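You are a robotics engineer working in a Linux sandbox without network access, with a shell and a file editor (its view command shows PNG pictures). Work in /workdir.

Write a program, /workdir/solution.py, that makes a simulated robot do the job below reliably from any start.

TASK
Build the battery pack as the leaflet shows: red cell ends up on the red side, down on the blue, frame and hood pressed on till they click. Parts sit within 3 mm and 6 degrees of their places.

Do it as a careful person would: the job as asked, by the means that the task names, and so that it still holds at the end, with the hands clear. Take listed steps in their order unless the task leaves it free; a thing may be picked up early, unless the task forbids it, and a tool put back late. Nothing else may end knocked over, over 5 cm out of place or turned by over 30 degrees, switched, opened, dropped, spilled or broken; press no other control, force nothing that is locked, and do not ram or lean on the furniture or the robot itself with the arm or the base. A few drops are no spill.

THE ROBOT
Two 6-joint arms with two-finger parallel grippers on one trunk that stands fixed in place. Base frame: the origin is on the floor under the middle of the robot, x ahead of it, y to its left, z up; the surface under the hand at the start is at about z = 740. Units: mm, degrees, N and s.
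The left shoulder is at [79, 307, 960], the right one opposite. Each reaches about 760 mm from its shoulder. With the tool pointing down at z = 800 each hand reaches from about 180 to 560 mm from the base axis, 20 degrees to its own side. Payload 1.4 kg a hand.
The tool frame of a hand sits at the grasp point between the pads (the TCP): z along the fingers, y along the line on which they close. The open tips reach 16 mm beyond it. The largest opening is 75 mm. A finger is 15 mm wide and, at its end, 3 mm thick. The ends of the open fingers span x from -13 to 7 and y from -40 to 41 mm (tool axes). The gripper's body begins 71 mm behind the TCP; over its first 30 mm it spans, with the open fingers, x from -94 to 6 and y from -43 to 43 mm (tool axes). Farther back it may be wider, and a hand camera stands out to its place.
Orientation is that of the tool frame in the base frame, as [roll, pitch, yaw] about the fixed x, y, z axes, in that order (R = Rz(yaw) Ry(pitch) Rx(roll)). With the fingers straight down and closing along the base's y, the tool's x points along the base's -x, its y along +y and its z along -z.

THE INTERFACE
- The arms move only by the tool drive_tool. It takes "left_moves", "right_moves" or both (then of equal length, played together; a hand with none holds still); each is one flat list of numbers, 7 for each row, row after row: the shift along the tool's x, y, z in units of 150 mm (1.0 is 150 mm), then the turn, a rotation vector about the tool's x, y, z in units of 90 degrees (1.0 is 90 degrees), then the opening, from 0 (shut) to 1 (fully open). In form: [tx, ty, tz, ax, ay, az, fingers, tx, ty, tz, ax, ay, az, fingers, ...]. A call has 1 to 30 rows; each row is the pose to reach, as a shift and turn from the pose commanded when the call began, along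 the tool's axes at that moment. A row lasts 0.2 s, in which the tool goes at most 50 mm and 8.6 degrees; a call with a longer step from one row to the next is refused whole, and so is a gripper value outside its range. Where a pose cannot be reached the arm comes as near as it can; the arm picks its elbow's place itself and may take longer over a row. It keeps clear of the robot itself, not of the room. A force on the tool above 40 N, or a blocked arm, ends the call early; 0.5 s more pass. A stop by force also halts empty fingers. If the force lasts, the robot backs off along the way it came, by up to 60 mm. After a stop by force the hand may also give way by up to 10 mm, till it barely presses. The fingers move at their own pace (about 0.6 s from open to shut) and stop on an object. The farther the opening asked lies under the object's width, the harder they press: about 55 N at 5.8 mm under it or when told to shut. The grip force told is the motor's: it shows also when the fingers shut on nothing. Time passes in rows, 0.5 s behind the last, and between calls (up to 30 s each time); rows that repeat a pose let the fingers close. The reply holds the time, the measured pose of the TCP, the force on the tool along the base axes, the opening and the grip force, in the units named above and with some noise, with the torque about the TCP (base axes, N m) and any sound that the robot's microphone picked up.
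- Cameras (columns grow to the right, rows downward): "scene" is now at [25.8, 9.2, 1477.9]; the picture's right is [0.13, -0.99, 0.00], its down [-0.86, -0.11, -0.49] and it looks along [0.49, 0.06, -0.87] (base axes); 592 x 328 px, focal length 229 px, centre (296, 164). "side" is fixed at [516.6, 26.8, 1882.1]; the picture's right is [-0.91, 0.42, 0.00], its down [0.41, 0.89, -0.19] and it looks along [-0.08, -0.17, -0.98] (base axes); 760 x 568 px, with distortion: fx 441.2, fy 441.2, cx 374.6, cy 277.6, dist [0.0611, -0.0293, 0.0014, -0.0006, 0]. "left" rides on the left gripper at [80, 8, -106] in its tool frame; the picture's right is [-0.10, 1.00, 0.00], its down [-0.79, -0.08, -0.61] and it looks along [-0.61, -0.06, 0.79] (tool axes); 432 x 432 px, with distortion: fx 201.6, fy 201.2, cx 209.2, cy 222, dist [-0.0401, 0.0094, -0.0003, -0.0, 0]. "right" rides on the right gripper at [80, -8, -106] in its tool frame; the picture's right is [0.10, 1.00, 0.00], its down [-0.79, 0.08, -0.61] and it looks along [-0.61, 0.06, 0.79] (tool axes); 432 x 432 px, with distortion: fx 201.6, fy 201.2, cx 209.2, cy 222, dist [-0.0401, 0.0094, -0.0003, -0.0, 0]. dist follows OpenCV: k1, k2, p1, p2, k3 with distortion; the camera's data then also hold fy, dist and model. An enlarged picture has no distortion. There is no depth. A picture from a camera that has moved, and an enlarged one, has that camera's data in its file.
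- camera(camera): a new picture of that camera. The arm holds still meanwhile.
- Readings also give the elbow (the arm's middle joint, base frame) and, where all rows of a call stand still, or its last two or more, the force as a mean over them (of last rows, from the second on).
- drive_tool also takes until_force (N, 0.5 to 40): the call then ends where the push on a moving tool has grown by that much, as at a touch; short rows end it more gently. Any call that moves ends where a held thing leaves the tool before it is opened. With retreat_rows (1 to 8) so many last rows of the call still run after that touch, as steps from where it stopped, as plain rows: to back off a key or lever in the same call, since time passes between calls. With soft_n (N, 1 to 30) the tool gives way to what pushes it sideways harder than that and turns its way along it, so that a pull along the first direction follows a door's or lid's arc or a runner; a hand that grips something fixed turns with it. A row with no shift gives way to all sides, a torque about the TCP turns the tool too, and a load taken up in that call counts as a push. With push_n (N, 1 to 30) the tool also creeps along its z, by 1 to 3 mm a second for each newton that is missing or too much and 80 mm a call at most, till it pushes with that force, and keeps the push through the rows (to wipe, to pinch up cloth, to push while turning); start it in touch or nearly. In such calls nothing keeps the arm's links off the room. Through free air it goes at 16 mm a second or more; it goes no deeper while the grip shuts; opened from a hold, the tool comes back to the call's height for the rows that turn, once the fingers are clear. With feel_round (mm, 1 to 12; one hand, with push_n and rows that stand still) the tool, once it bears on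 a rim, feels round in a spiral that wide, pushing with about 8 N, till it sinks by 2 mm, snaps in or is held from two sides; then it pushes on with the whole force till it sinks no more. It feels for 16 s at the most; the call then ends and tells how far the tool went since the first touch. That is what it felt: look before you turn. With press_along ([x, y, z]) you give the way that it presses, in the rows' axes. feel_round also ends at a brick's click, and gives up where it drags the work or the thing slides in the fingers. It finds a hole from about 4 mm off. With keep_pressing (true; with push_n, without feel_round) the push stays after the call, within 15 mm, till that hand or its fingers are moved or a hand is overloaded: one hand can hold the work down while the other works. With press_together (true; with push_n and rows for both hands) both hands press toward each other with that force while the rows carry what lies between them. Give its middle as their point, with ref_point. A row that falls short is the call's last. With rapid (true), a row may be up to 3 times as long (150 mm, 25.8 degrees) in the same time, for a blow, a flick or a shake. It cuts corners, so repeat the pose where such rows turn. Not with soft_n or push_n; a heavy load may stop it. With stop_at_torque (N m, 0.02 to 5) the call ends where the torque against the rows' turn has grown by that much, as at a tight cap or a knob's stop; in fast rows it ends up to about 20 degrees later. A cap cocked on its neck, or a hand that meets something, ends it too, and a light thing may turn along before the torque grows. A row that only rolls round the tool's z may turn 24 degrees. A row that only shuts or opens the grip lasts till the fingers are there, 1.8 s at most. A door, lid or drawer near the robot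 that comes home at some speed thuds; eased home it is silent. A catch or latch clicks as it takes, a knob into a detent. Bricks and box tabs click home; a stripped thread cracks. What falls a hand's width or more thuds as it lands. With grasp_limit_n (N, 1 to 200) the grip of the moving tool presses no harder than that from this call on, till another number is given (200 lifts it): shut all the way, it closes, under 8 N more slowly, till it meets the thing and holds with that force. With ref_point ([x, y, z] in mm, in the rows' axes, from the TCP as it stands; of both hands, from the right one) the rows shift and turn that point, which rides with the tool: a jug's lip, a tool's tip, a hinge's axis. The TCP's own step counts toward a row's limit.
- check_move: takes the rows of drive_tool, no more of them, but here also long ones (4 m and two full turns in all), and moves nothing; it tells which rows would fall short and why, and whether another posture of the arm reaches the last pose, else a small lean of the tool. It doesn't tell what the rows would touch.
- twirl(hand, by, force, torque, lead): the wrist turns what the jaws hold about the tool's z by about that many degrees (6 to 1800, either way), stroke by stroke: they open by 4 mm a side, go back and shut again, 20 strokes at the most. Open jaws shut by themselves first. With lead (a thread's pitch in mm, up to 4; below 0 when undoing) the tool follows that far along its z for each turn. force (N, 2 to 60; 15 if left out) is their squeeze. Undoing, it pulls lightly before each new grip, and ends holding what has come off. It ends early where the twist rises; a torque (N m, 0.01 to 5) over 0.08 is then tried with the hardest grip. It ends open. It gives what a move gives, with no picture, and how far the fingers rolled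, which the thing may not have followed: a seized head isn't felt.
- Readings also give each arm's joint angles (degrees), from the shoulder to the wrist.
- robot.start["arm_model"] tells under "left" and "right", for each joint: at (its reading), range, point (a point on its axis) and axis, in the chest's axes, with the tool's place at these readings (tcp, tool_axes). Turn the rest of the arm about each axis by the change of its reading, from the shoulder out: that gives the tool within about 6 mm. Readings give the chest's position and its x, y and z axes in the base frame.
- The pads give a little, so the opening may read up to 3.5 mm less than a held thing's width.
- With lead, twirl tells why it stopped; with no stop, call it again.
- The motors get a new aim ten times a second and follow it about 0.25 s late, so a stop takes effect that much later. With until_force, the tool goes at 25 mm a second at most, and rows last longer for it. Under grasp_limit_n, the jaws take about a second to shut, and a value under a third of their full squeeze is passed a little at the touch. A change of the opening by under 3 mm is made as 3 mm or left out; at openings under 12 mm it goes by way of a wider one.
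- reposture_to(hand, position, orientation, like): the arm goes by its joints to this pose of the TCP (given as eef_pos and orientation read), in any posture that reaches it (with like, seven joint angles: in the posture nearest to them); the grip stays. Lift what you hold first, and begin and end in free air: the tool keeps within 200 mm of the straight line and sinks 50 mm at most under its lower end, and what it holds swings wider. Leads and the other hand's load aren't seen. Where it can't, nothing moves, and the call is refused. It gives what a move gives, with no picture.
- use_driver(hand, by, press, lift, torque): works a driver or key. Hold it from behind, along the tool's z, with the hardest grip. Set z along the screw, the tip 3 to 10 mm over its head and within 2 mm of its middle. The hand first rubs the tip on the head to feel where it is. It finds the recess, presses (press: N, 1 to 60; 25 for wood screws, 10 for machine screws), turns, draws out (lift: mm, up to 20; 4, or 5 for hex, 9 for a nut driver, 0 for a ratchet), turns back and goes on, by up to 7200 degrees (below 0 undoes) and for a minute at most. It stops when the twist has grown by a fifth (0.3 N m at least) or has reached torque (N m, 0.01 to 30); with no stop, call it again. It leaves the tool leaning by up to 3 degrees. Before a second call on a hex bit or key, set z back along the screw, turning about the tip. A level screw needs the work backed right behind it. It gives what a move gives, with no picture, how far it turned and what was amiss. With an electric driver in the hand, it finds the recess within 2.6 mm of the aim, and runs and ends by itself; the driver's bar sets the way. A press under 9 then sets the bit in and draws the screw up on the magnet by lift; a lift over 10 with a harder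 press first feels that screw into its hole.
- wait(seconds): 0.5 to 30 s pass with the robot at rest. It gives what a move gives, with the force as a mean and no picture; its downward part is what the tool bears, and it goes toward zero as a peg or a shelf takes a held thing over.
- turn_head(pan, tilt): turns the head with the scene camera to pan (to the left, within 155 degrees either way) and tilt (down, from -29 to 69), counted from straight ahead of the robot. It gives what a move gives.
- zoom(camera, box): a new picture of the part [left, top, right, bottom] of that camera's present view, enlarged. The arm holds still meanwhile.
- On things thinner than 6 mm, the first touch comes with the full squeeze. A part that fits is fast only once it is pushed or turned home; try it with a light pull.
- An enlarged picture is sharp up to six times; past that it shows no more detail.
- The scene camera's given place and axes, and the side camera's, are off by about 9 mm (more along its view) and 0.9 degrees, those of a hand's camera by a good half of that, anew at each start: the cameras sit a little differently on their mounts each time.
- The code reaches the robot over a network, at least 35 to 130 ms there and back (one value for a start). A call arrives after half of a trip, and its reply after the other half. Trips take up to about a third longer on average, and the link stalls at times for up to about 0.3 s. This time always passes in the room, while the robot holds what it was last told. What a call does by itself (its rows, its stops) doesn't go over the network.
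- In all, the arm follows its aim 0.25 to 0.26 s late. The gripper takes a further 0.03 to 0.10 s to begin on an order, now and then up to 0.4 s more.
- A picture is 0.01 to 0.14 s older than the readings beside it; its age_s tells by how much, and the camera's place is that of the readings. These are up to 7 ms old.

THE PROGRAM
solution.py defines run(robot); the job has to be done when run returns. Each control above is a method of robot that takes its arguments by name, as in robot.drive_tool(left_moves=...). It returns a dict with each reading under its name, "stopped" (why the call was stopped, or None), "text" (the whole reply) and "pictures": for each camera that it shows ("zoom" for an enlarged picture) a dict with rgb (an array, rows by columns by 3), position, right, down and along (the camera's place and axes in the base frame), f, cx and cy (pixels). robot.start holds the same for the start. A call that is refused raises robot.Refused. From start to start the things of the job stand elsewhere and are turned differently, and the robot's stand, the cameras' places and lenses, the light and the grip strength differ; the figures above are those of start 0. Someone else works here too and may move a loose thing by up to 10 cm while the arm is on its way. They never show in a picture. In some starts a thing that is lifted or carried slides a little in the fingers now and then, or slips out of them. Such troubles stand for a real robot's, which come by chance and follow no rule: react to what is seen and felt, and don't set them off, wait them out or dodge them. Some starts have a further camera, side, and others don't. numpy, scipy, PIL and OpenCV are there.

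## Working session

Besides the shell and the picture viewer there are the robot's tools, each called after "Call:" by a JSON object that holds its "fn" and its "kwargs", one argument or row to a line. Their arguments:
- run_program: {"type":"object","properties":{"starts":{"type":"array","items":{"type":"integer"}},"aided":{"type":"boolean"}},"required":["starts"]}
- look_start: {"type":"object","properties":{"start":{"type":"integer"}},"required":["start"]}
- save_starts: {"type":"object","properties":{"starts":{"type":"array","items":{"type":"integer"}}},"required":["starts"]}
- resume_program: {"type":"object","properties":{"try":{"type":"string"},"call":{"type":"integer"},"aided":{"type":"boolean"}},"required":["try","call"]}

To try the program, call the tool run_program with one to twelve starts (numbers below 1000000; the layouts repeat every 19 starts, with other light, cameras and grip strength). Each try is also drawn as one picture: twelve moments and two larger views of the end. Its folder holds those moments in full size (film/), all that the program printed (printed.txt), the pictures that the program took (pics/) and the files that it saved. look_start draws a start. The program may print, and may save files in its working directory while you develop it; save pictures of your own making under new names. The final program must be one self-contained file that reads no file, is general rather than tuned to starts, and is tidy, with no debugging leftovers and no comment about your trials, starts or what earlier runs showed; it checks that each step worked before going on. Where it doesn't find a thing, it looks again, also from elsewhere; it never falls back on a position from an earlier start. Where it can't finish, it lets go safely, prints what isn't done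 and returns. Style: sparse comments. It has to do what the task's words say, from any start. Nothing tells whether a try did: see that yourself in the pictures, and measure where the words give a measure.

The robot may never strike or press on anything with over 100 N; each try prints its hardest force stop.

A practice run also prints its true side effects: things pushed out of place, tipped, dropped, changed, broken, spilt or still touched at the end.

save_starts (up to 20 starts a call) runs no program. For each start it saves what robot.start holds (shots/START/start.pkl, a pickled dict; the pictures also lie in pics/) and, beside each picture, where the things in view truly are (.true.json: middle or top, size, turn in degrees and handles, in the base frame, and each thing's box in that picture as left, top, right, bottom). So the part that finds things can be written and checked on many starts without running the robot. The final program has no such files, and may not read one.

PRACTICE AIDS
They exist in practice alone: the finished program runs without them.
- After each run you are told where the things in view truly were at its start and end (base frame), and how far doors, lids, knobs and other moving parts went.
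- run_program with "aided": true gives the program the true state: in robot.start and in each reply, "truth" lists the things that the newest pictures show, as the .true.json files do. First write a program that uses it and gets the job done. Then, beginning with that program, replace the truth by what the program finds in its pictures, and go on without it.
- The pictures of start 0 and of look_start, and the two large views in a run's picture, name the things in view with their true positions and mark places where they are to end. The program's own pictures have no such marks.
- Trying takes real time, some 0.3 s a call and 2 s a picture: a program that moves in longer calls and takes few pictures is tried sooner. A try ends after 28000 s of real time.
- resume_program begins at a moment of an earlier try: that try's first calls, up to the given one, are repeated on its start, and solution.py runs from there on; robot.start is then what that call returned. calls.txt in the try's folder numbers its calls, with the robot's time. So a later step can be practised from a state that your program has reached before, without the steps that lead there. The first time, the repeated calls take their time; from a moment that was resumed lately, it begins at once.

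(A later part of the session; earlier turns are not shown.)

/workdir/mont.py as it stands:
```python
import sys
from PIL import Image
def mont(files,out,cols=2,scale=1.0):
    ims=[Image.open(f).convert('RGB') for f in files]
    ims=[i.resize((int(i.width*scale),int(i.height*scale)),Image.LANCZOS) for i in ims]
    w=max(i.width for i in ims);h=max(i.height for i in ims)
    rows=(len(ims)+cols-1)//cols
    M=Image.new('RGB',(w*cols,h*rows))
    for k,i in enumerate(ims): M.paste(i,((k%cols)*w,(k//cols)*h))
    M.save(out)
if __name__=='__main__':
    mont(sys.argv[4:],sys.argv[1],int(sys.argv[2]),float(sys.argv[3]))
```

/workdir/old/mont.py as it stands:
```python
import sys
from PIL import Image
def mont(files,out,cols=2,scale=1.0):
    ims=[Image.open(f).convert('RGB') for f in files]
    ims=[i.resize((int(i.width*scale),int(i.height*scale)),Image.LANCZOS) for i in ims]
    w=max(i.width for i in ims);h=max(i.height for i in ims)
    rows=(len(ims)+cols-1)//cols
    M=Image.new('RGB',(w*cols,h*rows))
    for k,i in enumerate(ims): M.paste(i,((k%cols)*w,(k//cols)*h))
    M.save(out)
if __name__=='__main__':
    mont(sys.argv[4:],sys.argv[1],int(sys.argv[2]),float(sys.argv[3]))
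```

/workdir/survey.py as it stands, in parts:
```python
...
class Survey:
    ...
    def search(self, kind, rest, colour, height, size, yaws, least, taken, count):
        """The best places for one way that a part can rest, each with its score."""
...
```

Call:
{"fn": "run_program", "kwargs": {
  "starts": [44,49,33,34,35,36,37,39]
}}

```text
start 44: the program ran to its end; ended at 935 s after 506 calls; force stops 0; side effects: none; picture: runs/032_start44/film.png
truly, at the start (base frame, mm): green pack cell middle [573.0, 174.0, 775.0], turned 70.0 degrees; green pack cell middle [441.0, 166.0, 775.0], turned 174.0 degrees; green pack cell middle [390.0, 401.0, 775.0], turned -165.0 degrees; green pack cell middle [544.0, 307.0, 779.0], turned -102.0 degrees; green pack cell middle [506.0, 366.0, 779.0], turned -102.0 degrees; green pack cell middle [565.0, 404.0, 779.0], turned -102.0 degrees; red bus bar middle [464.0, 36.0, 754.0], turned -171.0 degrees; blue bus bar middle [348.0, -388.0, 754.0], turned -91.0 degrees; green circuit board middle [630.0, -274.0, 749.0], turned -55.0 degrees; white spacer frame middle [507.0, -224.0, 749.0], turned 141.0 degrees; clear pack hood middle [759.0, -329.0, 773.0], turned 21.0 degrees; thing middle [569.0, -545.0, 779.0], turned -90.0 degrees; yellow cell holder middle [530.0, 361.0, 751.0], turned -102.0 degrees
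truly, at the end (base frame, mm): green pack cell middle [616.0, 60.0, 789.0], turned 68.0 degrees; green pack cell middle [617.0, 34.0, 789.0], turned 173.0 degrees; green pack cell middle [617.0, 86.0, 789.0], turned 156.0 degrees; green pack cell middle [643.0, 86.0, 789.0], turned -124.0 degrees; green pack cell middle [643.0, 34.0, 789.0], turned -132.0 degrees; green pack cell middle [642.0, 60.0, 789.0], turned -146.0 degrees; red bus bar middle [616.0, 60.0, 838.0], turned -90.0 degrees; blue bus bar middle [642.0, 60.0, 838.0], turned -90.0 degrees; green circuit board middle [629.0, 60.0, 842.0], turned -89.0 degrees; white spacer frame middle [629.0, 60.0, 822.0], turned 90.0 degrees; clear pack hood middle [629.0, 60.0, 824.0], turned 90.0 degrees
The pack is built.

start 49: the program ran to its end; ended at 1067 s after 582 calls; force stops 0; side effects: none; picture: runs/032_start49/film.png
truly, at the start (base frame, mm): green pack cell middle [351.0, -31.0, 775.0], turned 24.0 degrees; green pack cell middle [639.0, 47.0, 775.0], turned 121.0 degrees; green pack cell middle [562.0, 160.0, 775.0], turned -179.0 degrees; green pack cell middle [504.0, 139.0, 779.0], turned -88.0 degrees; green pack cell middle [452.0, 187.0, 779.0], turned -88.0 degrees; green pack cell middle [500.0, 239.0, 779.0], turned -88.0 degrees; red bus bar middle [779.0, -210.0, 754.0], turned -179.0 degrees; blue bus bar middle [383.0, -342.0, 754.0], turned 68.0 degrees; green circuit board middle [491.0, -60.0, 749.0], turned 131.0 degrees; white spacer frame middle [531.0, -264.0, 749.0], turned -58.0 degrees; clear pack hood middle [505.0, -411.0, 773.0], turned -22.0 degrees; thing middle [571.0, 515.0, 778.0], turned -90.0 degrees; pack base middle [630.0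, -90.0, 781.0], turned -90.0 degrees; yellow cell holder middle [477.0, 188.0, 751.0], turned -88.0 degrees
truly, at the end (base frame, mm): green pack cell middle [617.0, -117.0, 789.0], turned 4.0 degrees; green pack cell middle [617.0, -90.0, 789.0], turned 102.0 degrees; green pack cell middle [616.0, -65.0, 789.0], turned 166.0 degrees; green pack cell middle [642.0, -117.0, 789.0], turned -103.0 degrees; green pack cell middle [643.0, -91.0, 789.0], turned -123.0 degrees; green pack cell middle [643.0, -65.0, 789.0], turned -111.0 degrees; red bus bar middle [779.0, -210.0, 754.0], turned -179.0 degrees; blue bus bar middle [642.0, -91.0, 838.0], turned -90.0 degrees; green circuit board middle [491.0, -60.0, 749.0], turned 131.0 degrees; white spacer frame middle [629.0, -91.0, 822.0], turned -90.0 degrees; clear pack hood middle [505.0, -411.0, 773.0], turned -22.0 degrees
Not done: red bus bar, circuit board, hood

start 33: the program ran to its end; ended at 1031 s after 541 calls; force stops 0; side effects: none; picture: runs/032_start33/film.png
truly, at the start (base frame, mm): green pack cell middle [528.0, 654.0, 775.0], turned -154.0 degrees; green pack cell middle [516.0, 372.0, 775.0], turned 18.0 degrees; green pack cell middle [406.0, 261.0, 775.0], turned -151.0 degrees; green pack cell middle [428.0, 398.0, 779.0], turned -87.0 degrees; green pack cell middle [376.0, 446.0, 779.0], turned -87.0 degrees; green pack cell middle [423.0, 498.0, 779.0], turned -87.0 degrees; red bus bar middle [458.0, -92.0, 754.0], turned 68.0 degrees; blue bus bar middle [402.0, 161.0, 754.0], turned 95.0 degrees; green circuit board middle [499.0, 69.0, 749.0], turned -23.0 degrees; white spacer frame middle [538.0, -87.0, 749.0], turned -97.0 degrees; clear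 pack hood middle [739.0, -105.0, 773.0], turned -34.0 degrees; yellow cell holder middle [401.0, 447.0, 751.0], turned -87.0 degrees
truly, at the end (base frame, mm): green pack cell middle [617.0, 233.0, 789.0], turned 156.0 degrees; green pack cell middle [617.0, 260.0, 789.0], turned 11.0 degrees; green pack cell middle [617.0, 286.0, 789.0], turned -142.0 degrees; green pack cell middle [643.0, 233.0, 789.0], turned -118.0 degrees; green pack cell middle [643.0, 285.0, 789.0], turned -106.0 degrees; green pack cell middle [643.0, 260.0, 789.0], turned -122.0 degrees; red bus bar middle [617.0, 259.0, 838.0], turned -90.0 degrees; blue bus bar middle [643.0, 260.0, 838.0], turned -89.0 degrees; green circuit board middle [631.0, 260.0, 842.0], turned -90.0 degrees; white spacer frame middle [630.0, 259.0, 822.0], turned -90.0 degrees; clear pack hood middle [630.0, 259.0, 824.0], turned 91.0 degrees
The pack is built.

start 34: the program ran to its end; ended at 971 s after 516 calls; force stops 0; side effects: none; picture: runs/032_start34/film.png
truly, at the start (base frame, mm): green pack cell middle [671.0, 223.0, 775.0], turned -95.0 degrees; green pack cell middle [615.0, 352.0, 775.0], turned -135.0 degrees; green pack cell middle [359.0, 362.0, 775.0], turned 93.0 degrees; green pack cell middle [526.0, 289.0, 779.0], turned -98.0 degrees; green pack cell middle [483.0, 345.0, 779.0], turned -98.0 degrees; green pack cell middle [540.0, 388.0, 779.0], turned -98.0 degrees; red bus bar middle [414.0, -347.0, 754.0], turned -61.0 degrees; blue bus bar middle [394.0, -82.0, 754.0], turned -5.0 degrees; green circuit board middle [489.0, 135.0, 749.0], turned -141.0 degrees; white spacer frame middle [535.0, -107.0, 749.0], turned -142.0 degrees; clear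 pack hood middle [553.0, -250.0, 773.0], turned -48.0 degrees; yellow cell holder middle [508.0, 342.0, 751.0], turned -98.0 degrees; thing middle [571.0, 665.0, 778.0], turned -90.0 degrees
truly, at the end (base frame, mm): green pack cell middle [617.0, 34.0, 789.0], turned -118.0 degrees; green pack cell middle [617.0, 61.0, 789.0], turned -165.0 degrees; green pack cell middle [616.0, 87.0, 789.0], turned 46.0 degrees; green pack cell middle [642.0, 34.0, 789.0], turned -127.0 degrees; green pack cell middle [642.0, 86.0, 789.0], turned -146.0 degrees; green pack cell middle [643.0, 60.0, 789.0], turned -146.0 degrees; red bus bar middle [616.0, 61.0, 838.0], turned -90.0 degrees; blue bus bar middle [642.0, 61.0, 838.0], turned -90.0 degrees; green circuit board middle [628.0, 61.0, 842.0], turned -90.0 degrees; white spacer frame middle [629.0, 61.0, 822.0], turned -90.0 degrees; clear pack hood middle [629.0, 61.0, 824.0], turned 90.0 degrees
The pack is built.

start 35: the program ran to its end; ended at 1065 s after 574 calls; force stops 0; side effects: none; picture: runs/032_start35/film.png
truly, at the start (base frame, mm): green pack cell middle [399.0, 304.0, 775.0], turned -75.0 degrees; green pack cell middle [427.0, 19.0, 775.0], turned 3.0 degrees; green pack cell middle [450.0, -63.0, 775.0], turned -168.0 degrees; green pack cell middle [618.0, 187.0, 779.0], turned -67.0 degrees; green pack cell middle [552.0, 213.0, 779.0], turned -67.0 degrees; green pack cell middle [578.0, 279.0, 779.0], turned -67.0 degrees; red bus bar middle [437.0, -468.0, 754.0], turned 68.0 degrees; blue bus bar middle [398.0, -294.0, 754.0], turned 86.0 degrees; green circuit board middle [314.0, -45.0, 749.0], turned 83.0 degrees; white spacer frame middle [534.0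, -278.0, 749.0], turned -86.0 degrees; clear pack hood middle [663.0, -275.0, 773.0], turned 9.0 degrees; thing middle [521.0, 565.0, 778.0], turned -90.0 degrees; pack base middle [580.0, -40.0, 781.0], turned -90.0 degrees; thing middle [627.0, 565.0, 778.0], turned -90.0 degrees; yellow cell holder middle [575.0, 223.0, 751.0], turned -67.0 degrees
truly, at the end (base frame, mm): green pack cell middle [568.0, -40.0, 789.0], turned -103.0 degrees; green pack cell middle [568.0, -66.0, 789.0], turned -17.0 degrees; green pack cell middle [568.0, -14.0, 789.0], turned -169.0 degrees; green pack cell middle [593.0, -65.0, 789.0], turned -79.0 degrees; green pack cell middle [593.0, -40.0, 789.0], turned -80.0 degrees; green pack cell middle [594.0, -14.0, 789.0], turned -107.0 degrees; red bus bar middle [568.0, -40.0, 838.0], turned -90.0 degrees; blue bus bar middle [594.0, -40.0, 838.0], turned -90.0 degrees; green circuit board middle [581.0, -41.0, 842.0], turned -89.0 degrees; white spacer frame middle [581.0, -40.0, 822.0], turned -90.0 degrees; clear pack hood middle [581.0, -40.0, 824.0], turned 89.0 degrees
The pack is built.

start 36: the program ran to its end; ended at 910 s after 508 calls; force stops 0; side effects: none; picture: runs/032_start36/film.png
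truly, at the start (base frame, mm): green pack cell middle [520.0, 97.0, 775.0], turned -70.0 degrees; green pack cell middle [518.0, 197.0, 775.0], turned -157.0 degrees; green pack cell middle [540.0, -17.0, 775.0], turned -53.0 degrees; green pack cell middle [582.0, 299.0, 779.0], turned -75.0 degrees; green pack cell middle [521.0, 334.0, 779.0], turned -75.0 degrees; green pack cell middle [556.0, 395.0, 779.0], turned -75.0 degrees; red bus bar middle [404.0, -360.0, 754.0], turned -142.0 degrees; blue bus bar middle [495.0, -65.0, 754.0], turned 9.0 degrees; green circuit board middle [437.0, 41.0, 749.0], turned -104.0 degrees; white spacer frame middle [416.0, -208.0, 749.0], turned -7.0 degrees; clear pack hood middle [652.0, -211.0, 773.0], turned -111.0 degrees; yellow cell holder middle [545.0, 341.0, 751.0], turned -75.0 degrees; thing middle [571.0, 665.0, 778.0], turned -90.0 degrees; pack base middle [630.0, 60.0, 781.0], turned -90.0 degrees
truly, at the end (base frame, mm): green pack cell middle [617.0, 60.0, 789.0], turned -73.0 degrees; green pack cell middle [617.0, 34.0, 789.0], turned -177.0 degrees; green pack cell middle [617.0, 86.0, 789.0], turned -43.0 degrees; green pack cell middle [643.0, 34.0, 789.0], turned -102.0 degrees; green pack cell middle [642.0, 60.0, 789.0], turned -96.0 degrees; green pack cell middle [642.0, 86.0, 789.0], turned -104.0 degrees; red bus bar middle [617.0, 60.0, 838.0], turned -90.0 degrees; blue bus bar middle [643.0, 60.0, 838.0], turned -90.0 degrees; green circuit board middle [630.0, 60.0, 842.0], turned -90.0 degrees; white spacer frame middle [630.0, 60.0, 822.0], turned 90.0 degrees; clear pack hood middle [630.0, 60.0, 824.0], turned 90.0 degrees
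The pack is built.

start 37: the program ran to its end; ended at 1118 s after 603 calls; force stops 0; side effects: none; picture: runs/032_start37/film.png
truly, at the start (base frame, mm): green pack cell middle [517.0, 149.0, 775.0], turned 120.0 degrees; green pack cell middle [606.0, 273.0, 775.0], turned -102.0 degrees; green pack cell middle [410.0, 202.0, 775.0], turned -2.0 degrees; green pack cell middle [484.0, 305.0, 779.0], turned -69.0 degrees; green pack cell middle [419.0, 334.0, 779.0], turned -69.0 degrees; green pack cell middle [448.0, 399.0, 779.0], turned -69.0 degrees; red bus bar middle [560.0, -198.0, 754.0], turned -32.0 degrees; blue bus bar middle [467.0, 69.0, 754.0], turned 79.0 degrees; green circuit board middle [375.0, 55.0, 749.0], turned 120.0 degrees; white spacer frame middle [368.0, -119.0, 749.0], turned -165.0 degrees; clear pack hood middle [668.0, -365.0, 773.0], turned -34.0 degrees; yellow cell holder middle [443.0, 343.0, 751.0], turned -69.0 degrees; pack base middle [630.0, 60.0, 781.0], turned -90.0 degrees
truly, at the end (base frame, mm): green pack cell middle [617.0, 35.0, 789.0], turned 89.0 degrees; green pack cell middle [617.0, 61.0, 789.0], turned -124.0 degrees; green pack cell middle [617.0, 87.0, 789.0], turned -3.0 degrees; green pack cell middle [643.0, 34.0, 789.0], turned -78.0 degrees; green pack cell middle [643.0, 87.0, 789.0], turned -104.0 degrees; green pack cell middle [644.0, 61.0, 789.0], turned -83.0 degrees; red bus bar middle [618.0, 60.0, 838.0], turned -90.0 degrees; blue bus bar middle [644.0, 61.0, 838.0], turned -90.0 degrees; green circuit board middle [631.0, 60.0, 842.0], turned -91.0 degrees; white spacer frame middle [630.0, 61.0, 822.0], turned -90.0 degrees; clear pack hood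 middle [630.0, 61.0, 824.0], turned 89.0 degrees
The pack is built.

start 39: the program ran to its end; ended at 831 s after 454 calls; force stops 0; side effects: none; picture: runs/032_start39/film.png
truly, at the start (base frame, mm): green pack cell middle [473.0, 95.0, 775.0], turned -139.0 degrees; green pack cell middle [627.0, 187.0, 775.0], turned -171.0 degrees; green pack cell middle [333.0, -35.0, 775.0], turned 83.0 degrees; green pack cell middle [441.0, 266.0, 779.0], turned -70.0 degrees; green pack cell middle [377.0, 296.0, 779.0], turned -70.0 degrees; green pack cell middle [407.0, 360.0, 779.0], turned -70.0 degrees; red bus bar middle [471.0, -81.0, 754.0], turned -29.0 degrees; blue bus bar middle [641.0, -379.0, 754.0], turned 163.0 degrees; green circuit board middle [579.0, -251.0, 749.0], turned -173.0 degrees; white spacer frame middle [264.0, -144.0, 749.0], turned 89.0 degrees; clear pack hood middle [449.0, -201.0, 773.0], turned 154.0 degrees; yellow cell holder middle [401.0, 304.0, 751.0], turned -70.0 degrees; pack base middle [580.0, 10.0, 781.0], turned -90.0 degrees; thing middle [519.0, -595.0, 779.0], turned -90.0 degrees; thing middle [627.0, -595.0, 779.0], turned -90.0 degrees
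truly, at the end (base frame, mm): green pack cell middle [567.0, 10.0, 789.0], turned -139.0 degrees; green pack cell middle [567.0, -16.0, 789.0], turned 169.0 degrees; green pack cell middle [567.0, 36.0, 789.0], turned 102.0 degrees; green pack cell middle [593.0, 10.0, 789.0], turned -101.0 degrees; green pack cell middle [593.0, 35.0, 789.0], turned -90.0 degrees; green pack cell middle [593.0, -17.0, 789.0], turned -101.0 degrees; red bus bar middle [567.0, 9.0, 838.0], turned -89.0 degrees; blue bus bar middle [593.0, 9.0, 838.0], turned -89.0 degrees; green circuit board middle [580.0, 9.0, 842.0], turned -89.0 degrees; white spacer frame middle [580.0, 9.0, 822.0], turned 91.0 degrees; clear pack hood middle [580.0, 9.0, 824.0], turned 90.0 degrees
The pack is built.
```

```bash
cd /workdir; mkdir -p old/v032 && cp kin.py vis.py parts.py survey.py plan.py arm.py eyes.py job.py old/v032/; python3 sm.py 032 | cut -c1-700; V="offset\|LAG\|  mv " ./lg 032_start49 "seated.*blue" | head -30
```

```text
33: miL. miL. miL. plL. plL. plL. frL.P blL> blL. reR> [red bus bar is not where it was] reR> reL. boL. hoRT> hoL.P END 0 [1030.7] 630.70
34: miL. miL. miL. plL. plL. plL. frL.P blL. reR. boL. [hood is not where it was]+ hoR> hoL.P END 0 [971.0] 620.74
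35: miL. miL. miL. plL. plR. plR. frR.P blR> blR. reR. boR> boR. hoRT> hoL~~~~~~~~.~P END 0 [1064.6] 683.57
36: miL. miL. miL. plL. plL. plL. frL.~PP blR. reR. boL. hoR>~ hoL.P END 0 [910.1] 586.38
37: miL [DROP] miL. miL. miL [DROP] miL [base is not seen] miL. plL. plL. plL. frL.~~P blL> blL. reR. boL> boL. hoRT> hoL~.P END 0 [1118.4] 711.47
39: miL. miL. miL. plL. plL. plL. frL.P blR. reL. boR. hoR.P END 0 [831.2] 538.87
44: miL. miL. miL. plL. plL. plL. frR.P blR. reL. boR. hoRT> hoL~.P END 0 [934.9] 611.71
49: miR. miR. miL. plL. plR. plL. frR.P blR> blR. reR> [red bus bar is not where it was] reR> [a pose is out of reach of right arm] reR> [a pose is out of reach of right arm] reR> [red bus bar is not where it was] reR> [a pose is out of reach of right arm] reR> [a pose is out of reach of right arm] reR> [a pose is out of reach of right arm] reR> [a pose is out of reach of right arm] [BLOCK] reR> [a pose is out of reach of right arm] [BLOCK] reR> [a pose is out of reach of right arm] reR> [a pose is out of reach of right arm] [BLOCK] END 3 [1066.5] 646.40
 seated 206 blue 0.70 [-0.08 0.79 -0.04 0.26 0.13 -0.4 ]
TAKE red right stage q [8.92 85.41 31.97 6.84 7.35 4.84] cost 61.77 [638.8]
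 see 207 r red q 0.74 moved [-0.9 7.84 0.6 0.37 -0.88 0.07]
 see 208 r red q 0.30 moved [-3.4 -0.26 0.41 0.48 -0.67 -0.04]
 see 209 r red q 0.56 moved [8.91 -11.46 -7.09 -2.1 -1.36 0.29]
 servo [1.78 -8.15 26.19] 2.60
 see 210 r red q 0.03 moved [1.05 0.42 -0.32 -0.34 -0.06 -0.33]
 see 211 r red q 0.02 moved [-3.29 -6.93 7. 0.9 0.1 23.75]
TROUBLE the red bus bar is not where it was [661.5]
survey [('holder', [482, 189], 0), ('board', [495, -60], 0), ('red', [790, -212], 0), ('hood', [509, -414], 89)]
TAKE red right stage q [8.94 88.67 25.24 10.33 7.36 4.84] cost 96.34 [677.1]
 see 212 r red q 0.71 moved [-5.48 13.61 0.87 0.38 0.54 0.57]
TROUBLE a pose is out of the reach of the right arm [698.4]
survey [('holder', [482, 189], 0), ('board', [495, -60], 0), ('red', [794, -211], 0), ('hood', [511, -413], 89)]
 see 213 r red q 0.73 moved [-0.58 -8.61 -3.07 0.6 1.22 0.79]
TAKE red right stage q [8.82 83.91 35.13 5.12 6.6 4.32] cost 69.00 [729.6]
 see 214 r red q 0.74 moved [-0.78 6.07 2.65 0.26 0.41 -0.61]
 see 215 r red q 0.72 moved [-2.54 8.44 0.3 0.19 -0.39 0.02]
 servo [9.98 2.64 2.48] 0.61
TROUBLE a pose is out of the reach of the right arm [736.7]
survey [('holder', [482, 189], 0), ('board', [495, -60], 0), ('red', [791, -211], 0), ('hood', [510, -414], 89)]
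 see 216 r red q 0.73 moved [-0.97 -6.8 -1.8 0.52 0.8 0.83]
TAKE red right stage q [8.8 83.49 36. 4.69 6.64 4.35] cost 74.23 [767.5]
 see 217 r red q 0.71 moved [-1.02 6.92 2.01 0.31 0.34 -0.51]
 see 218 r red q 0.51 moved [-1.99 6.56 -0.81 0.47 0.01 -0.14]
 servo [6.23 1.56 -3.86] 0.38
 see 219 r red q 0.09 moved [-2.43 -0.26 2.13 0.29 -0.25 -0.35]
 see 220 r red q 0.57 moved [-6.22 -11.8 1.03 0.62 -1.65 1.05]
 servo [4.5 8.38 36.18] 4.14
 see 221 r red q 0.05 moved [-2.95 0.54 0.32 0.23 0.41 0.72]
```

View /workdir/runs/032_start35/film.png

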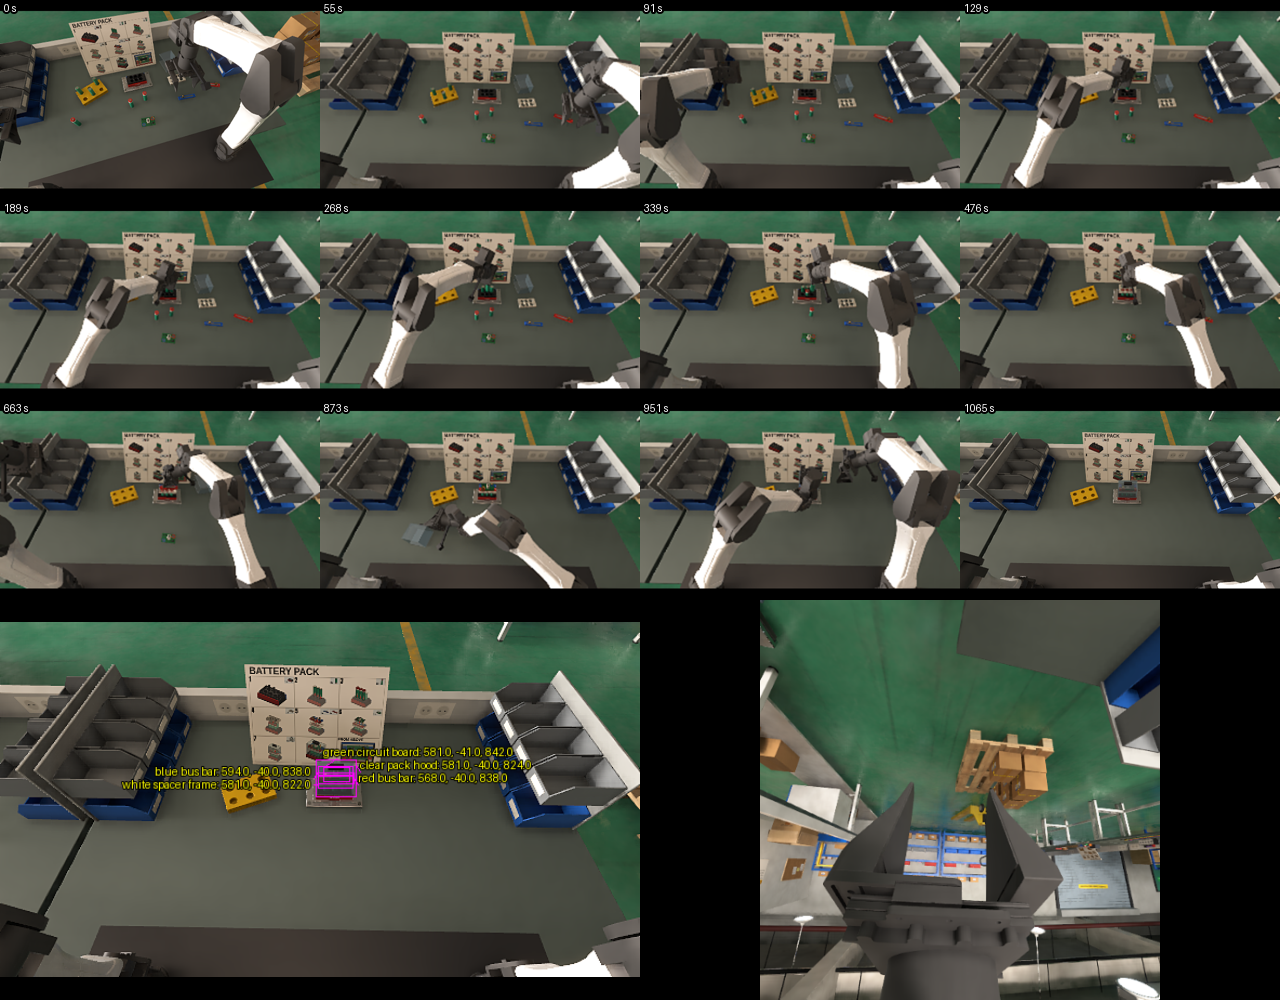

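```bash
cd /workdir && V="offset\|LAG\|  mv \|servo" ./lg 032_start37 | sed -n 9,90p | grep -v "see.*q 0\.[78]" ; echo; V="offset\|LAG\|  mv \|servo" ./lg 032_start34 "seated.*board" | head -14;  echo; V="offset\|LAG\|  mv " ./lg 032_start33 "TAKE red" | head -8; grep survey runs/032_start33/log.txt | cut -c1-400
```

```text
TAKE minus left final q [4.68 21.41 134.42 -23.14 10.97 9.81] cost 4.13 [73.3]
 gripped 19.80 21
 TEXT 102.40 stopped in row 12 (left hand): the held thing left the tool; the commanded pose is now the measured one
TROUBLE the left arm was stopped [102.4]
survey [('board', [378, 56], 0), ('blue', [471, 70], 0), ('red', [563, -193], 0), ('frame', [372, -116], 0), ('plus', [414, 202], 0), ('plus', [611, 274], 0), ('plus', [5
TAKE minus left final q [19.74 18.29 139.29 -24.06 14.64 13.39] cost 4.25 [115.3]
 gripped 19.50 21
INSERT minus q [-22.39 50.87 73.72 3.76 -1.75 -1.65] [147.7]
 sunk -3.04
 inserted [-0.56 0.22 1.63 -0.06 0.48 0.11] [-0.1 -0.4 -0.6]
 seated 29 minus 0.76 [0.72 -0.32 -0.03 0.37 1.08 -0. ]
TAKE minus left final q [4.42 21.07 134.85 -23.26 10.76 9.66] cost 4.45 [174.2]
 gripped 19.50 21
INSERT minus q [-25.01 56.78 60.89 14.19 -4. -3.03] [189.9]
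 sunk -0.77
 push 1 moved [-3.09 2.55 -7.34] clicks 0
 push 2.50 moved [-0.23 -0.44 -6.51] clicks 0
 inserted [-1.2 0.21 -3.15 0.44 0.86 0.05] [-1.2 -0.2 0.6]
 seated 47 minus 0.77 [2.07 -1.24 -0.33 0.29 0.65 0. ]
TAKE minus left final q [4.68 10.38 146.44 -20.89 -3.56 -3.96] cost 4.27 [222.6]
 gripped 19.50 21
INSERT minus q [-19.72 54.64 61.88 19.22 0.26 0.61] [244.5]
 TEXT 246.30 stopped in row 6 (left hand): the held thing left the tool; the commanded pose is now the measured one
TROUBLE the left arm was stopped [246.3]
survey [('board', [378, 57], 0), ('blue', [471, 71], 0), ('red', [563, -192], 0), ('minus', [448, 341], 0), ('holder', [446, 344], 0), ('frame', [372, -115], 0), ('plus',
TAKE minus left final q [-0.19 16.33 136.67 -12.74 -20.45 -22.71] cost 4.25 [258.0]
 gripped 19.80 21
INSERT minus q [-19.95 52.51 67.27 14.13 -0.62 0.79] [288.3]
 see 59 l base q 0.24 moved [-7.39 -6.96 -11.33 -5.42 -2.18 -2.58]
 see 61 l base q 0.20 moved [6.91 3.39 -20.53 2.02 0.04 -2.39]
TROUBLE the base is not seen [294.3]

 seated 246 board 0.70 [-0.38 2.8 -1.05 0.74 0.1 0.69]
 handle 247 [0.640334809889388, 0.4]
 see 248 r hood q 0.50 moved [3.05 -1.82 -0.46 -0.91 0.4 0.12]
TROUBLE the hood is not where it was [709.6]
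survey [('holder', [510, 347], 0), ('hood', [554, -254], 90)]
 handle 249 [0.6846932007513363, 0.4]
 see 250 r hood q 0.49 moved [3.9 -5.63 -3.17 -1.26 -0.04 -0.04]
TROUBLE the hood is not where it was [737.8]
survey [('holder', [510, 347], 0), ('hood', [554, -254], 90)]
 handle 251 [0.6897071923888072, 0.4]
 see 252 r hood q 0.51 moved [4.26 -5.14 -5.31 -1.2 -0.05 -0.14]
TAKE hood right stage q [-3.74 39.94 107.35 2.58 -27.84 -38.4 ] cost 16.54 [764.2]
 see 253 r hood q 0.57 moved [-1.72 3.06 6.45 0.03 0.18 0.5 ]
 see 254 r hood q 0.57 moved [-0.43 -0.57 0.7 0.14 -0.05 0.29]

TAKE red right stage q [23.91 44.93 90.89 39.11 10.95 65. ] cost 15.66 [576.6]
 see 191 r red q 0.09 moved [5.12 -7.35 47.53 -2.88 6.02 10.97]
TROUBLE the red bus bar is not where it was [592.7]
survey [('board', [501, 66], 0), ('red', [512, -172], 0), ('hood', [742, -110], 89), ('holder', [406, 451], 0)]
TAKE red right stage q [14.39 46.52 88.1 34.68 12.05 47.88] cost 15.82 [605.5]
 see 192 r red q 0.80 moved [3.87 -3.59 -2.9 1.42 0.29 0.24]
 see 193 r red q 0.78 moved [1.5 -1.48 0.12 0.81 -0.16 -0.02]
 servo [0.03 1.21 0.21] 0.59
survey [('board', [508, 57], 0), ('red', [470, -103], 0), ('blue', [410, 148], 0), ('frame', [550, -98], 0), ('hood', [753, -114], 89), ('plus', [527, 631], 0), ('plus', [520, 358], 0), ('minus', [426, 480], 0), ('plus', [412, 248], 0), ('minus', [380, 428], 0), ('minus', [433, 383], 0), ('holder', [405, 431], 0)]
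survey [('board', [501, 66], 0), ('red', [512, -172], 0), ('hood', [742, -110], 89), ('holder', [406, 451], 0)]
survey [('holder', [406, 450], 0), ('hood', [332, 262], 89)]
```

```bash
cd /workdir && V="offset\|LAG\|  mv " ./lg 032_start35 "INSERT hood" | head -64
```

```text
INSERT hood q [-43.53 48.17 92.43 -43.22 -42.26 -4.92] [933.4]
WATCH [-67.55 -282.63 240.81 1. ] [3.28 36.86 63.26 60.9 -43.52 -62.52]
 see 297 r base q 0.73 moved [-0.38 -1.07 -5.69 -0.96 0.4 1.1 ]
 see 298 l hood q 0.71 moved [-0.48 0.42 -4.89 0.39 0.38 -0.61]
 SLIP 117.87
 see 299 r base q 0.71 moved [-0.24 -1.17 0.5 -0.25 0.29 0.23]
 see 300 r hood q 0.54 moved [-1.98 -4.14 -5.25 1.02 0.36 -0.06]
 see 301 l hood q 0.67 moved [-0.31 -0.14 4.73 -0.17 0.15 0.52]
 SLIP 109.46
 see 302 r base q 0.71 moved [-0.08 -0.47 0.37 -0.18 0.23 0.2 ]
 see 303 r hood q 0.48 moved [-1.12 -2.58 -3.05 -2.31 0.55 -0.67]
 servo [0.78 1.87 -0.9 ] 1.63
 see 304 l hood q 0.68 moved [0.3 0.25 -4.64 0.51 -0.27 -0.51]
 SLIP 108.98
 see 305 r base q 0.72 moved [0. -0.33 0.54 -0.1 0.15 0.16]
 see 306 r hood q 0.62 moved [0.36 0.99 1.59 1.11 -0.21 0.29]
 servo [0.1 -1.54 2.64] 1.26
 see 307 l hood q 0.64 moved [0.02 -0.09 4.74 -0.3 0.01 0.44]
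 SLIP 111.58
 see 308 r base q 0.72 moved [-0.05 -0.54 0.14 -0.11 0.15 0.11]
 see 309 r hood q 0.63 moved [1.84 2.79 -3.41 0.72 -0.16 -0.06]
 servo [-1.35 -0.22 -5.38] 0.47
 see 310 l hood q 0.67 moved [-0.84 0.08 -4.93 -0.08 0.27 -0.31]
 SLIP 117.64
 see 311 r base q 0.73 moved [-0.18 -0.29 0.56 -0.05 0.05 0.1 ]
 see 312 r hood q 0.64 moved [1.29 0.65 4.48 0.06 -0.17 0.02]
 servo [-1.14 0.39 -1.85] 0.32
 see 313 l hood q 0.59 moved [0.13 0.16 2.89 -0.11 -0.21 -6.28]
 SLIP 74.81
 see 314 r base q 0.73 moved [-0.2 -0.79 -0.03 -0.06 0.04 0.06]
 see 315 r hood q 0.44 moved [0.18 -0.88 -2.07 0.32 -1.28 1.14]
 servo [-0.08 0.23 -3.12] 5.49
 see 316 l hood q 0.67 moved [-0.34 -0.05 -0.26 0.05 0.78 -0.06]
 see 317 r base q 0.73 moved [-0.05 -0.33 0.43 -0. 0.07 0.01]
 see 318 r hood q 0.48 moved [-2.21 -1.94 2.16 1.09 -0.27 1.53]
 servo [1.48 -0.15 -2.11] 0.98
 see 319 l hood q 0.75 moved [0.08 -0.26 1.94 -0.11 0.27 5.07]
 SLIP 66.51
 see 320 r base q 0.73 moved [0.08 -0.62 0.29 0.02 0.12 0.01]
 see 321 r hood q 0.60 moved [2.87 1.77 -2.96 -0.06 0.18 -0.59]
 servo [-2.23 0.78 -2.82] 5.11
 see 322 l hood q 0.67 moved [-1.12 0.19 -5.04 -0. 0.08 0.14]
 SLIP 118.76
 see 323 r base q 0.71 moved [-0.25 -0.06 0.37 0.01 0.04 0.08]
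 see 324 r hood q 0.62 moved [-0.29 -0.5 3.14 0.06 0.14 -0.41]
 servo [0.8 -1.07 3.98] 0.36
 see 325 l hood q 0.66 moved [0.36 -0.06 -0.1 -0.09 -0.31 0.71]
 see 326 r base q 0.72 moved [0.04 -0.42 0.16 0. -0. 0.06]
 see 327 r hood q 0.60 moved [-0.44 0.92 0.69 0.4 0.23 -0.26]
 servo [0.15 -0.56 0.76] 0.23
 sunk -4.52
 see 328 l hood q 0.66 moved [0.19 -0.19 4.79 -0.23 -0.18 0.83]
 SLIP 126.57
 see 329 r base q 0.68 moved [0.4 0.23 -0.43 0.43 -0.33 0.21]
 see 330 r hood q 0.62 moved [0.94 -0.65 -3.71 0.55 -0.51 -0.97]
 inserted [0.72 0.54 2.78 0.18 -0.39 0.15] [-0.7 0.5 -1. ]
 see 331 r base q 0.74 moved [0.03 0.76 0.16 0.37 -0.25 0.18]
 seated 332 hood 0.60 [0.38 1.9 0.96 0.73 -0.04 0.13]
PRESS hood right [28.91 49.22 63.75 30.65 11.86 15.59] [992.4]
 see 333 r base q 0.81 moved [1.4 2.76 0.86 0.5 -0.13 -0.62]
 see 334 r base q 0.81 moved [0.8 -1.81 -0.2 0.11 -0.2 -0.47]
 servo [1.09 -1.92 -1.53] 0.42
 see 335 r base q 0.81 moved [0.26 -0.39 0.11 0.05 -0.28 -0.19]
 servo [1.21 -0.68 -0.69] 0.29
```

```bash
cd /workdir && python3 mont.py /tmp/m.png 4 0.6 runs/032_start35/s/{298,301,300,312}_*.jpg runs/032_start34/s/{248,250}_*.jpg runs/032_start37/s/0{57,59}_*.jpg;  V="offset\|LAG\|  mv " ./lg 032_start37 | sed -n 87,104p
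```

```text
 servo [0.94 0.33 2.83] 0.33
 see 52 l minus q 0.81 moved [-0.37 1.27 0.53 0.96 0.44 -0. ]
 servo [-0.32 0.25 -1.78] 0.51
 see 53 l minus q 0.82 moved [-0.64 1.25 -0.39 1.02 0.32 0. ]
 servo [-0.49 -0.66 0.28] 0.24
 gripped 19.50 21
 see 54 l minus q 0.82 moved [-1.6 1.09 0.19 0.2 0.07 -0. ]
INSERT minus q [-19.72 54.64 61.88 19.22 0.26 0.61] [244.5]
 TEXT 246.30 stopped in row 6 (left hand): the held thing left the tool; the commanded pose is now the measured one
TROUBLE the left arm was stopped [246.3]
survey [('board', [378, 57], 0), ('blue', [471, 71], 0), ('red', [563, -192], 0), ('minus', [448, 341], 0), ('holder', [446, 344], 0), ('frame', [372, -115], 0), ('plus',
TAKE minus left final q [-0.19 16.33 136.67 -12.74 -20.45 -22.71] cost 4.25 [258.0]
 see 55 l minus q 0.81 moved [-14.83 -7.09 15.48 0.08 2.11 -0. ]
 see 56 l minus q 0.76 moved [-4.43 -0.1 2.49 0.46 2.86 -0. ]
 servo [-0.68 0.57 2.6 ] 0.24
 see 57 l minus q 0.84 moved [-3.55 1.49 0.96 0.47 2.9 -0. ]
 servo [1.14 0.44 1.05] 0.46
 gripped 19.80 21
```

View /tmp/m.png

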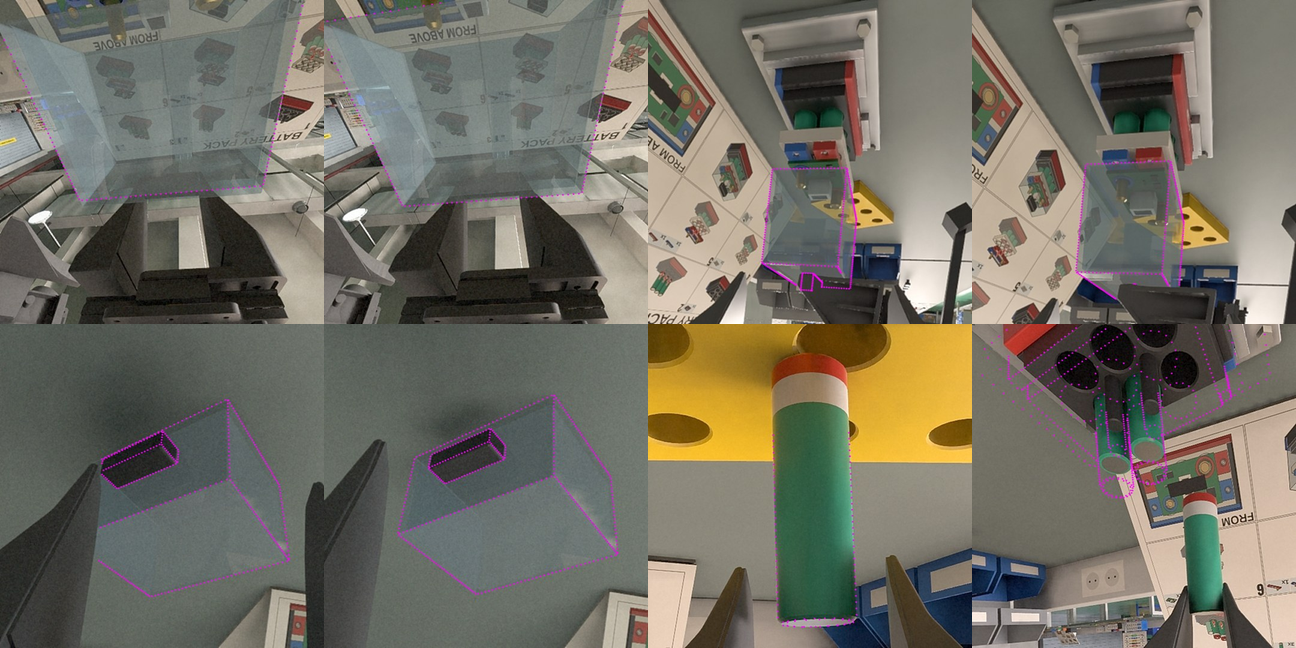

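```bash
cd /workdir && cat tc.py; python3 - <<'E'
import glob,re,numpy as np
Z=[]
for d in glob.glob('runs/03[12]_*')+glob.glob('runs/027_*'):
    L=[l for l in open(d+'/log.txt') if l.startswith(('TAKE','  see'))]
    for a,b in zip(L,L[1:]):
        if a.startswith('TAKE') and 'hood' not in a and b.startswith('  see') and float(b.split()[5])>.6:
            v=np.array(re.search(r'\[(.*)\]',b).group(1).split(),float);Z.append((v[2],np.hypot(v[3],v[4]),np.hypot(v[0],v[1])))
Z=np.array(Z);print(len(Z),np.percentile(np.abs(Z),[50,90,99,100],0).round(1),np.sort(Z[:,0])[-6:],np.sort(Z[:,0])[:6])
E
time python3 tc.py 1 40
```

```text
from tp import *
rng=np.random.default_rng(int(sys.argv[1]))
for k in range(int(sys.argv[2])):
    s=rng.integers(19);P=world(s);t=[t for t in P.loose if t.kind=='minus'][0]
    while True:
        x,y=rng.uniform(250,720),rng.uniform(-300,560);a=rng.uniform(0,360);T=pose(rz(a),(x,y,740))@CELL_LYING
        if P.room(apply(T,[[(0,0,z) for z in (0,35,70)]]),10,1,t)[0]>0.4: break
    t.T=T;txt='';t0=time.time()
    for j in range(4):
        h=P.plan(t,SEATS[0][1])
        if not h: txt+='FAIL';break
        txt+=f'{h.arm.name}{tl(h.source@h.grip)}w{h.width:.0f}({h.cost:.0f})';t.T=h.target
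        if h.final: break
        txt+='>' if lean(t.T)<10 else '~'
    print(s,int(x),int(y),int(a),'r',int(np.hypot(x-60,abs(y)-300)),'room %.0f'%min(o.shape.distance(apply(inv(o.T),apply(T,[(0,0,z) for z in (0,35,70)]))).min()-10.5 for o,_ in P.obstacles(t)),txt,'%.0fs'%(time.time()-t0),flush=True)
252 [[ 1.8  0.9  3.7]
 [ 3.8  1.8  9.1]
 [ 6.   2.4 15.1]
 [15.5  2.6 16.4]] [ 4.62  4.83  4.89  5.3   5.31 15.48] [-6.39 -6.33 -5.59 -5.54 -5.43 -5.08]
8 696 -176 341 r 648 room 30 R43w21(27)~L-22w21(7) 0s
9 396 64 297 r 411 room 18 R-22w21(19)>L48w21(4) 2s
4 508 -276 271 r 448 room 128 R-22w21(7) 0s
7 392 90 48 r 393 room 53 L-22w21(6) 0s
7 345 -74 270 r 363 room 75 R-38w21(8) 0s
7 381 117 353 r 370 room 69 L4w21(20)~L-22w21(6) 1s
14 325 534 185 r 353 room 7 L36w21(24)~L-26w21(6) 1s
18 304 236 279 r 252 room 79 L-22w21(6) 0s
6 650 209 93 r 597 room 20 FAIL 0s
11 644 138 183 r 606 room 33 L36w21(24)~R-38w21(6) 1s
18 319 404 245 r 279 room 40 L-34w21(8) 0s
14 619 -135 288 r 583 room 33 R40w70(26)~L-22w21(6) 0s
6 288 435 310 r 265 room 58 L12w21(21)~L-22w21(6) 1s
3 253 255 259 r 198 room 228 L-28w21(24)~L-22w21(8) 1s
7 382 -114 230 r 371 room 27 R4w21(20)~R-22w21(6) 1s
15 628 528 54 r 612 room 13 L44w21(29)~L-22w21(6) 0s
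0 261 279 330 r 202 room 132 L-22w21(6) 0s
9 638 461 237 r 600 room 88 L44w21(23)>L40w21(3) 1s
5 279 409 59 r 245 room 146 L-22w21(6) 0s
4 426 -27 248 r 456 room 31 R12w21(21)~R-22w21(6) 1s
14 436 -294 94 r 376 room 67 R-26w21(18)>L44w21(3) 1s
3 428 323 235 r 369 room 63 L-22w21(12) 0s
3 657 243 291 r 600 room 63 L-20w21(32)~L-22w21(8) 0s
8 410 167 70 r 374 room 59 L-22w21(14) 0s
14 364 -79 26 r 376 room 48 R20w21(20)~L-26w21(6) 1s
18 310 23 151 r 373 room 20 R-4w21(21)~R-22w21(6) 1s
9 591 13 161 r 603 room 41 L44w21(21)>L44w21(3) 1s
12 422 -205 73 r 374 room 10 R-22w21(10) 0s
7 397 -30 207 r 431 room 18 L-22w21(7) 0s
5 706 366 284 r 650 room 41 FAIL 0s
13 485 -233 175 r 430 room 47 R4w21(20)~R-38w21(6) 1s
14 350 -185 182 r 311 room 57 R12w21(21)~L-22w21(6) 1s
5 388 361 189 r 334 room 77 L4w21(21)~L-22w21(6) 1s
14 708 237 249 r 651 room 1 L40w70(44)~L-38w21(5) 0s
11 395 40 338 r 424 room 61 L44w21(21)~R-22w21(6) 1s
9 344 549 272 r 378 room 75 L-38w21(8) 0s
15 706 -54 269 r 691 room 12 FAIL 0s
6 458 -120 325 r 436 room 20 L44w21(20)~R-22w21(6) 1s
7 392 559 94 r 421 room 110 L4w21(20)~L-22w21(6) 1s
0 649 220 290 r 594 room 23 L40w70(26)~L-22w21(5) 1s
real	0m23.077s
user	0m22.013s
sys	0m0.903s
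```

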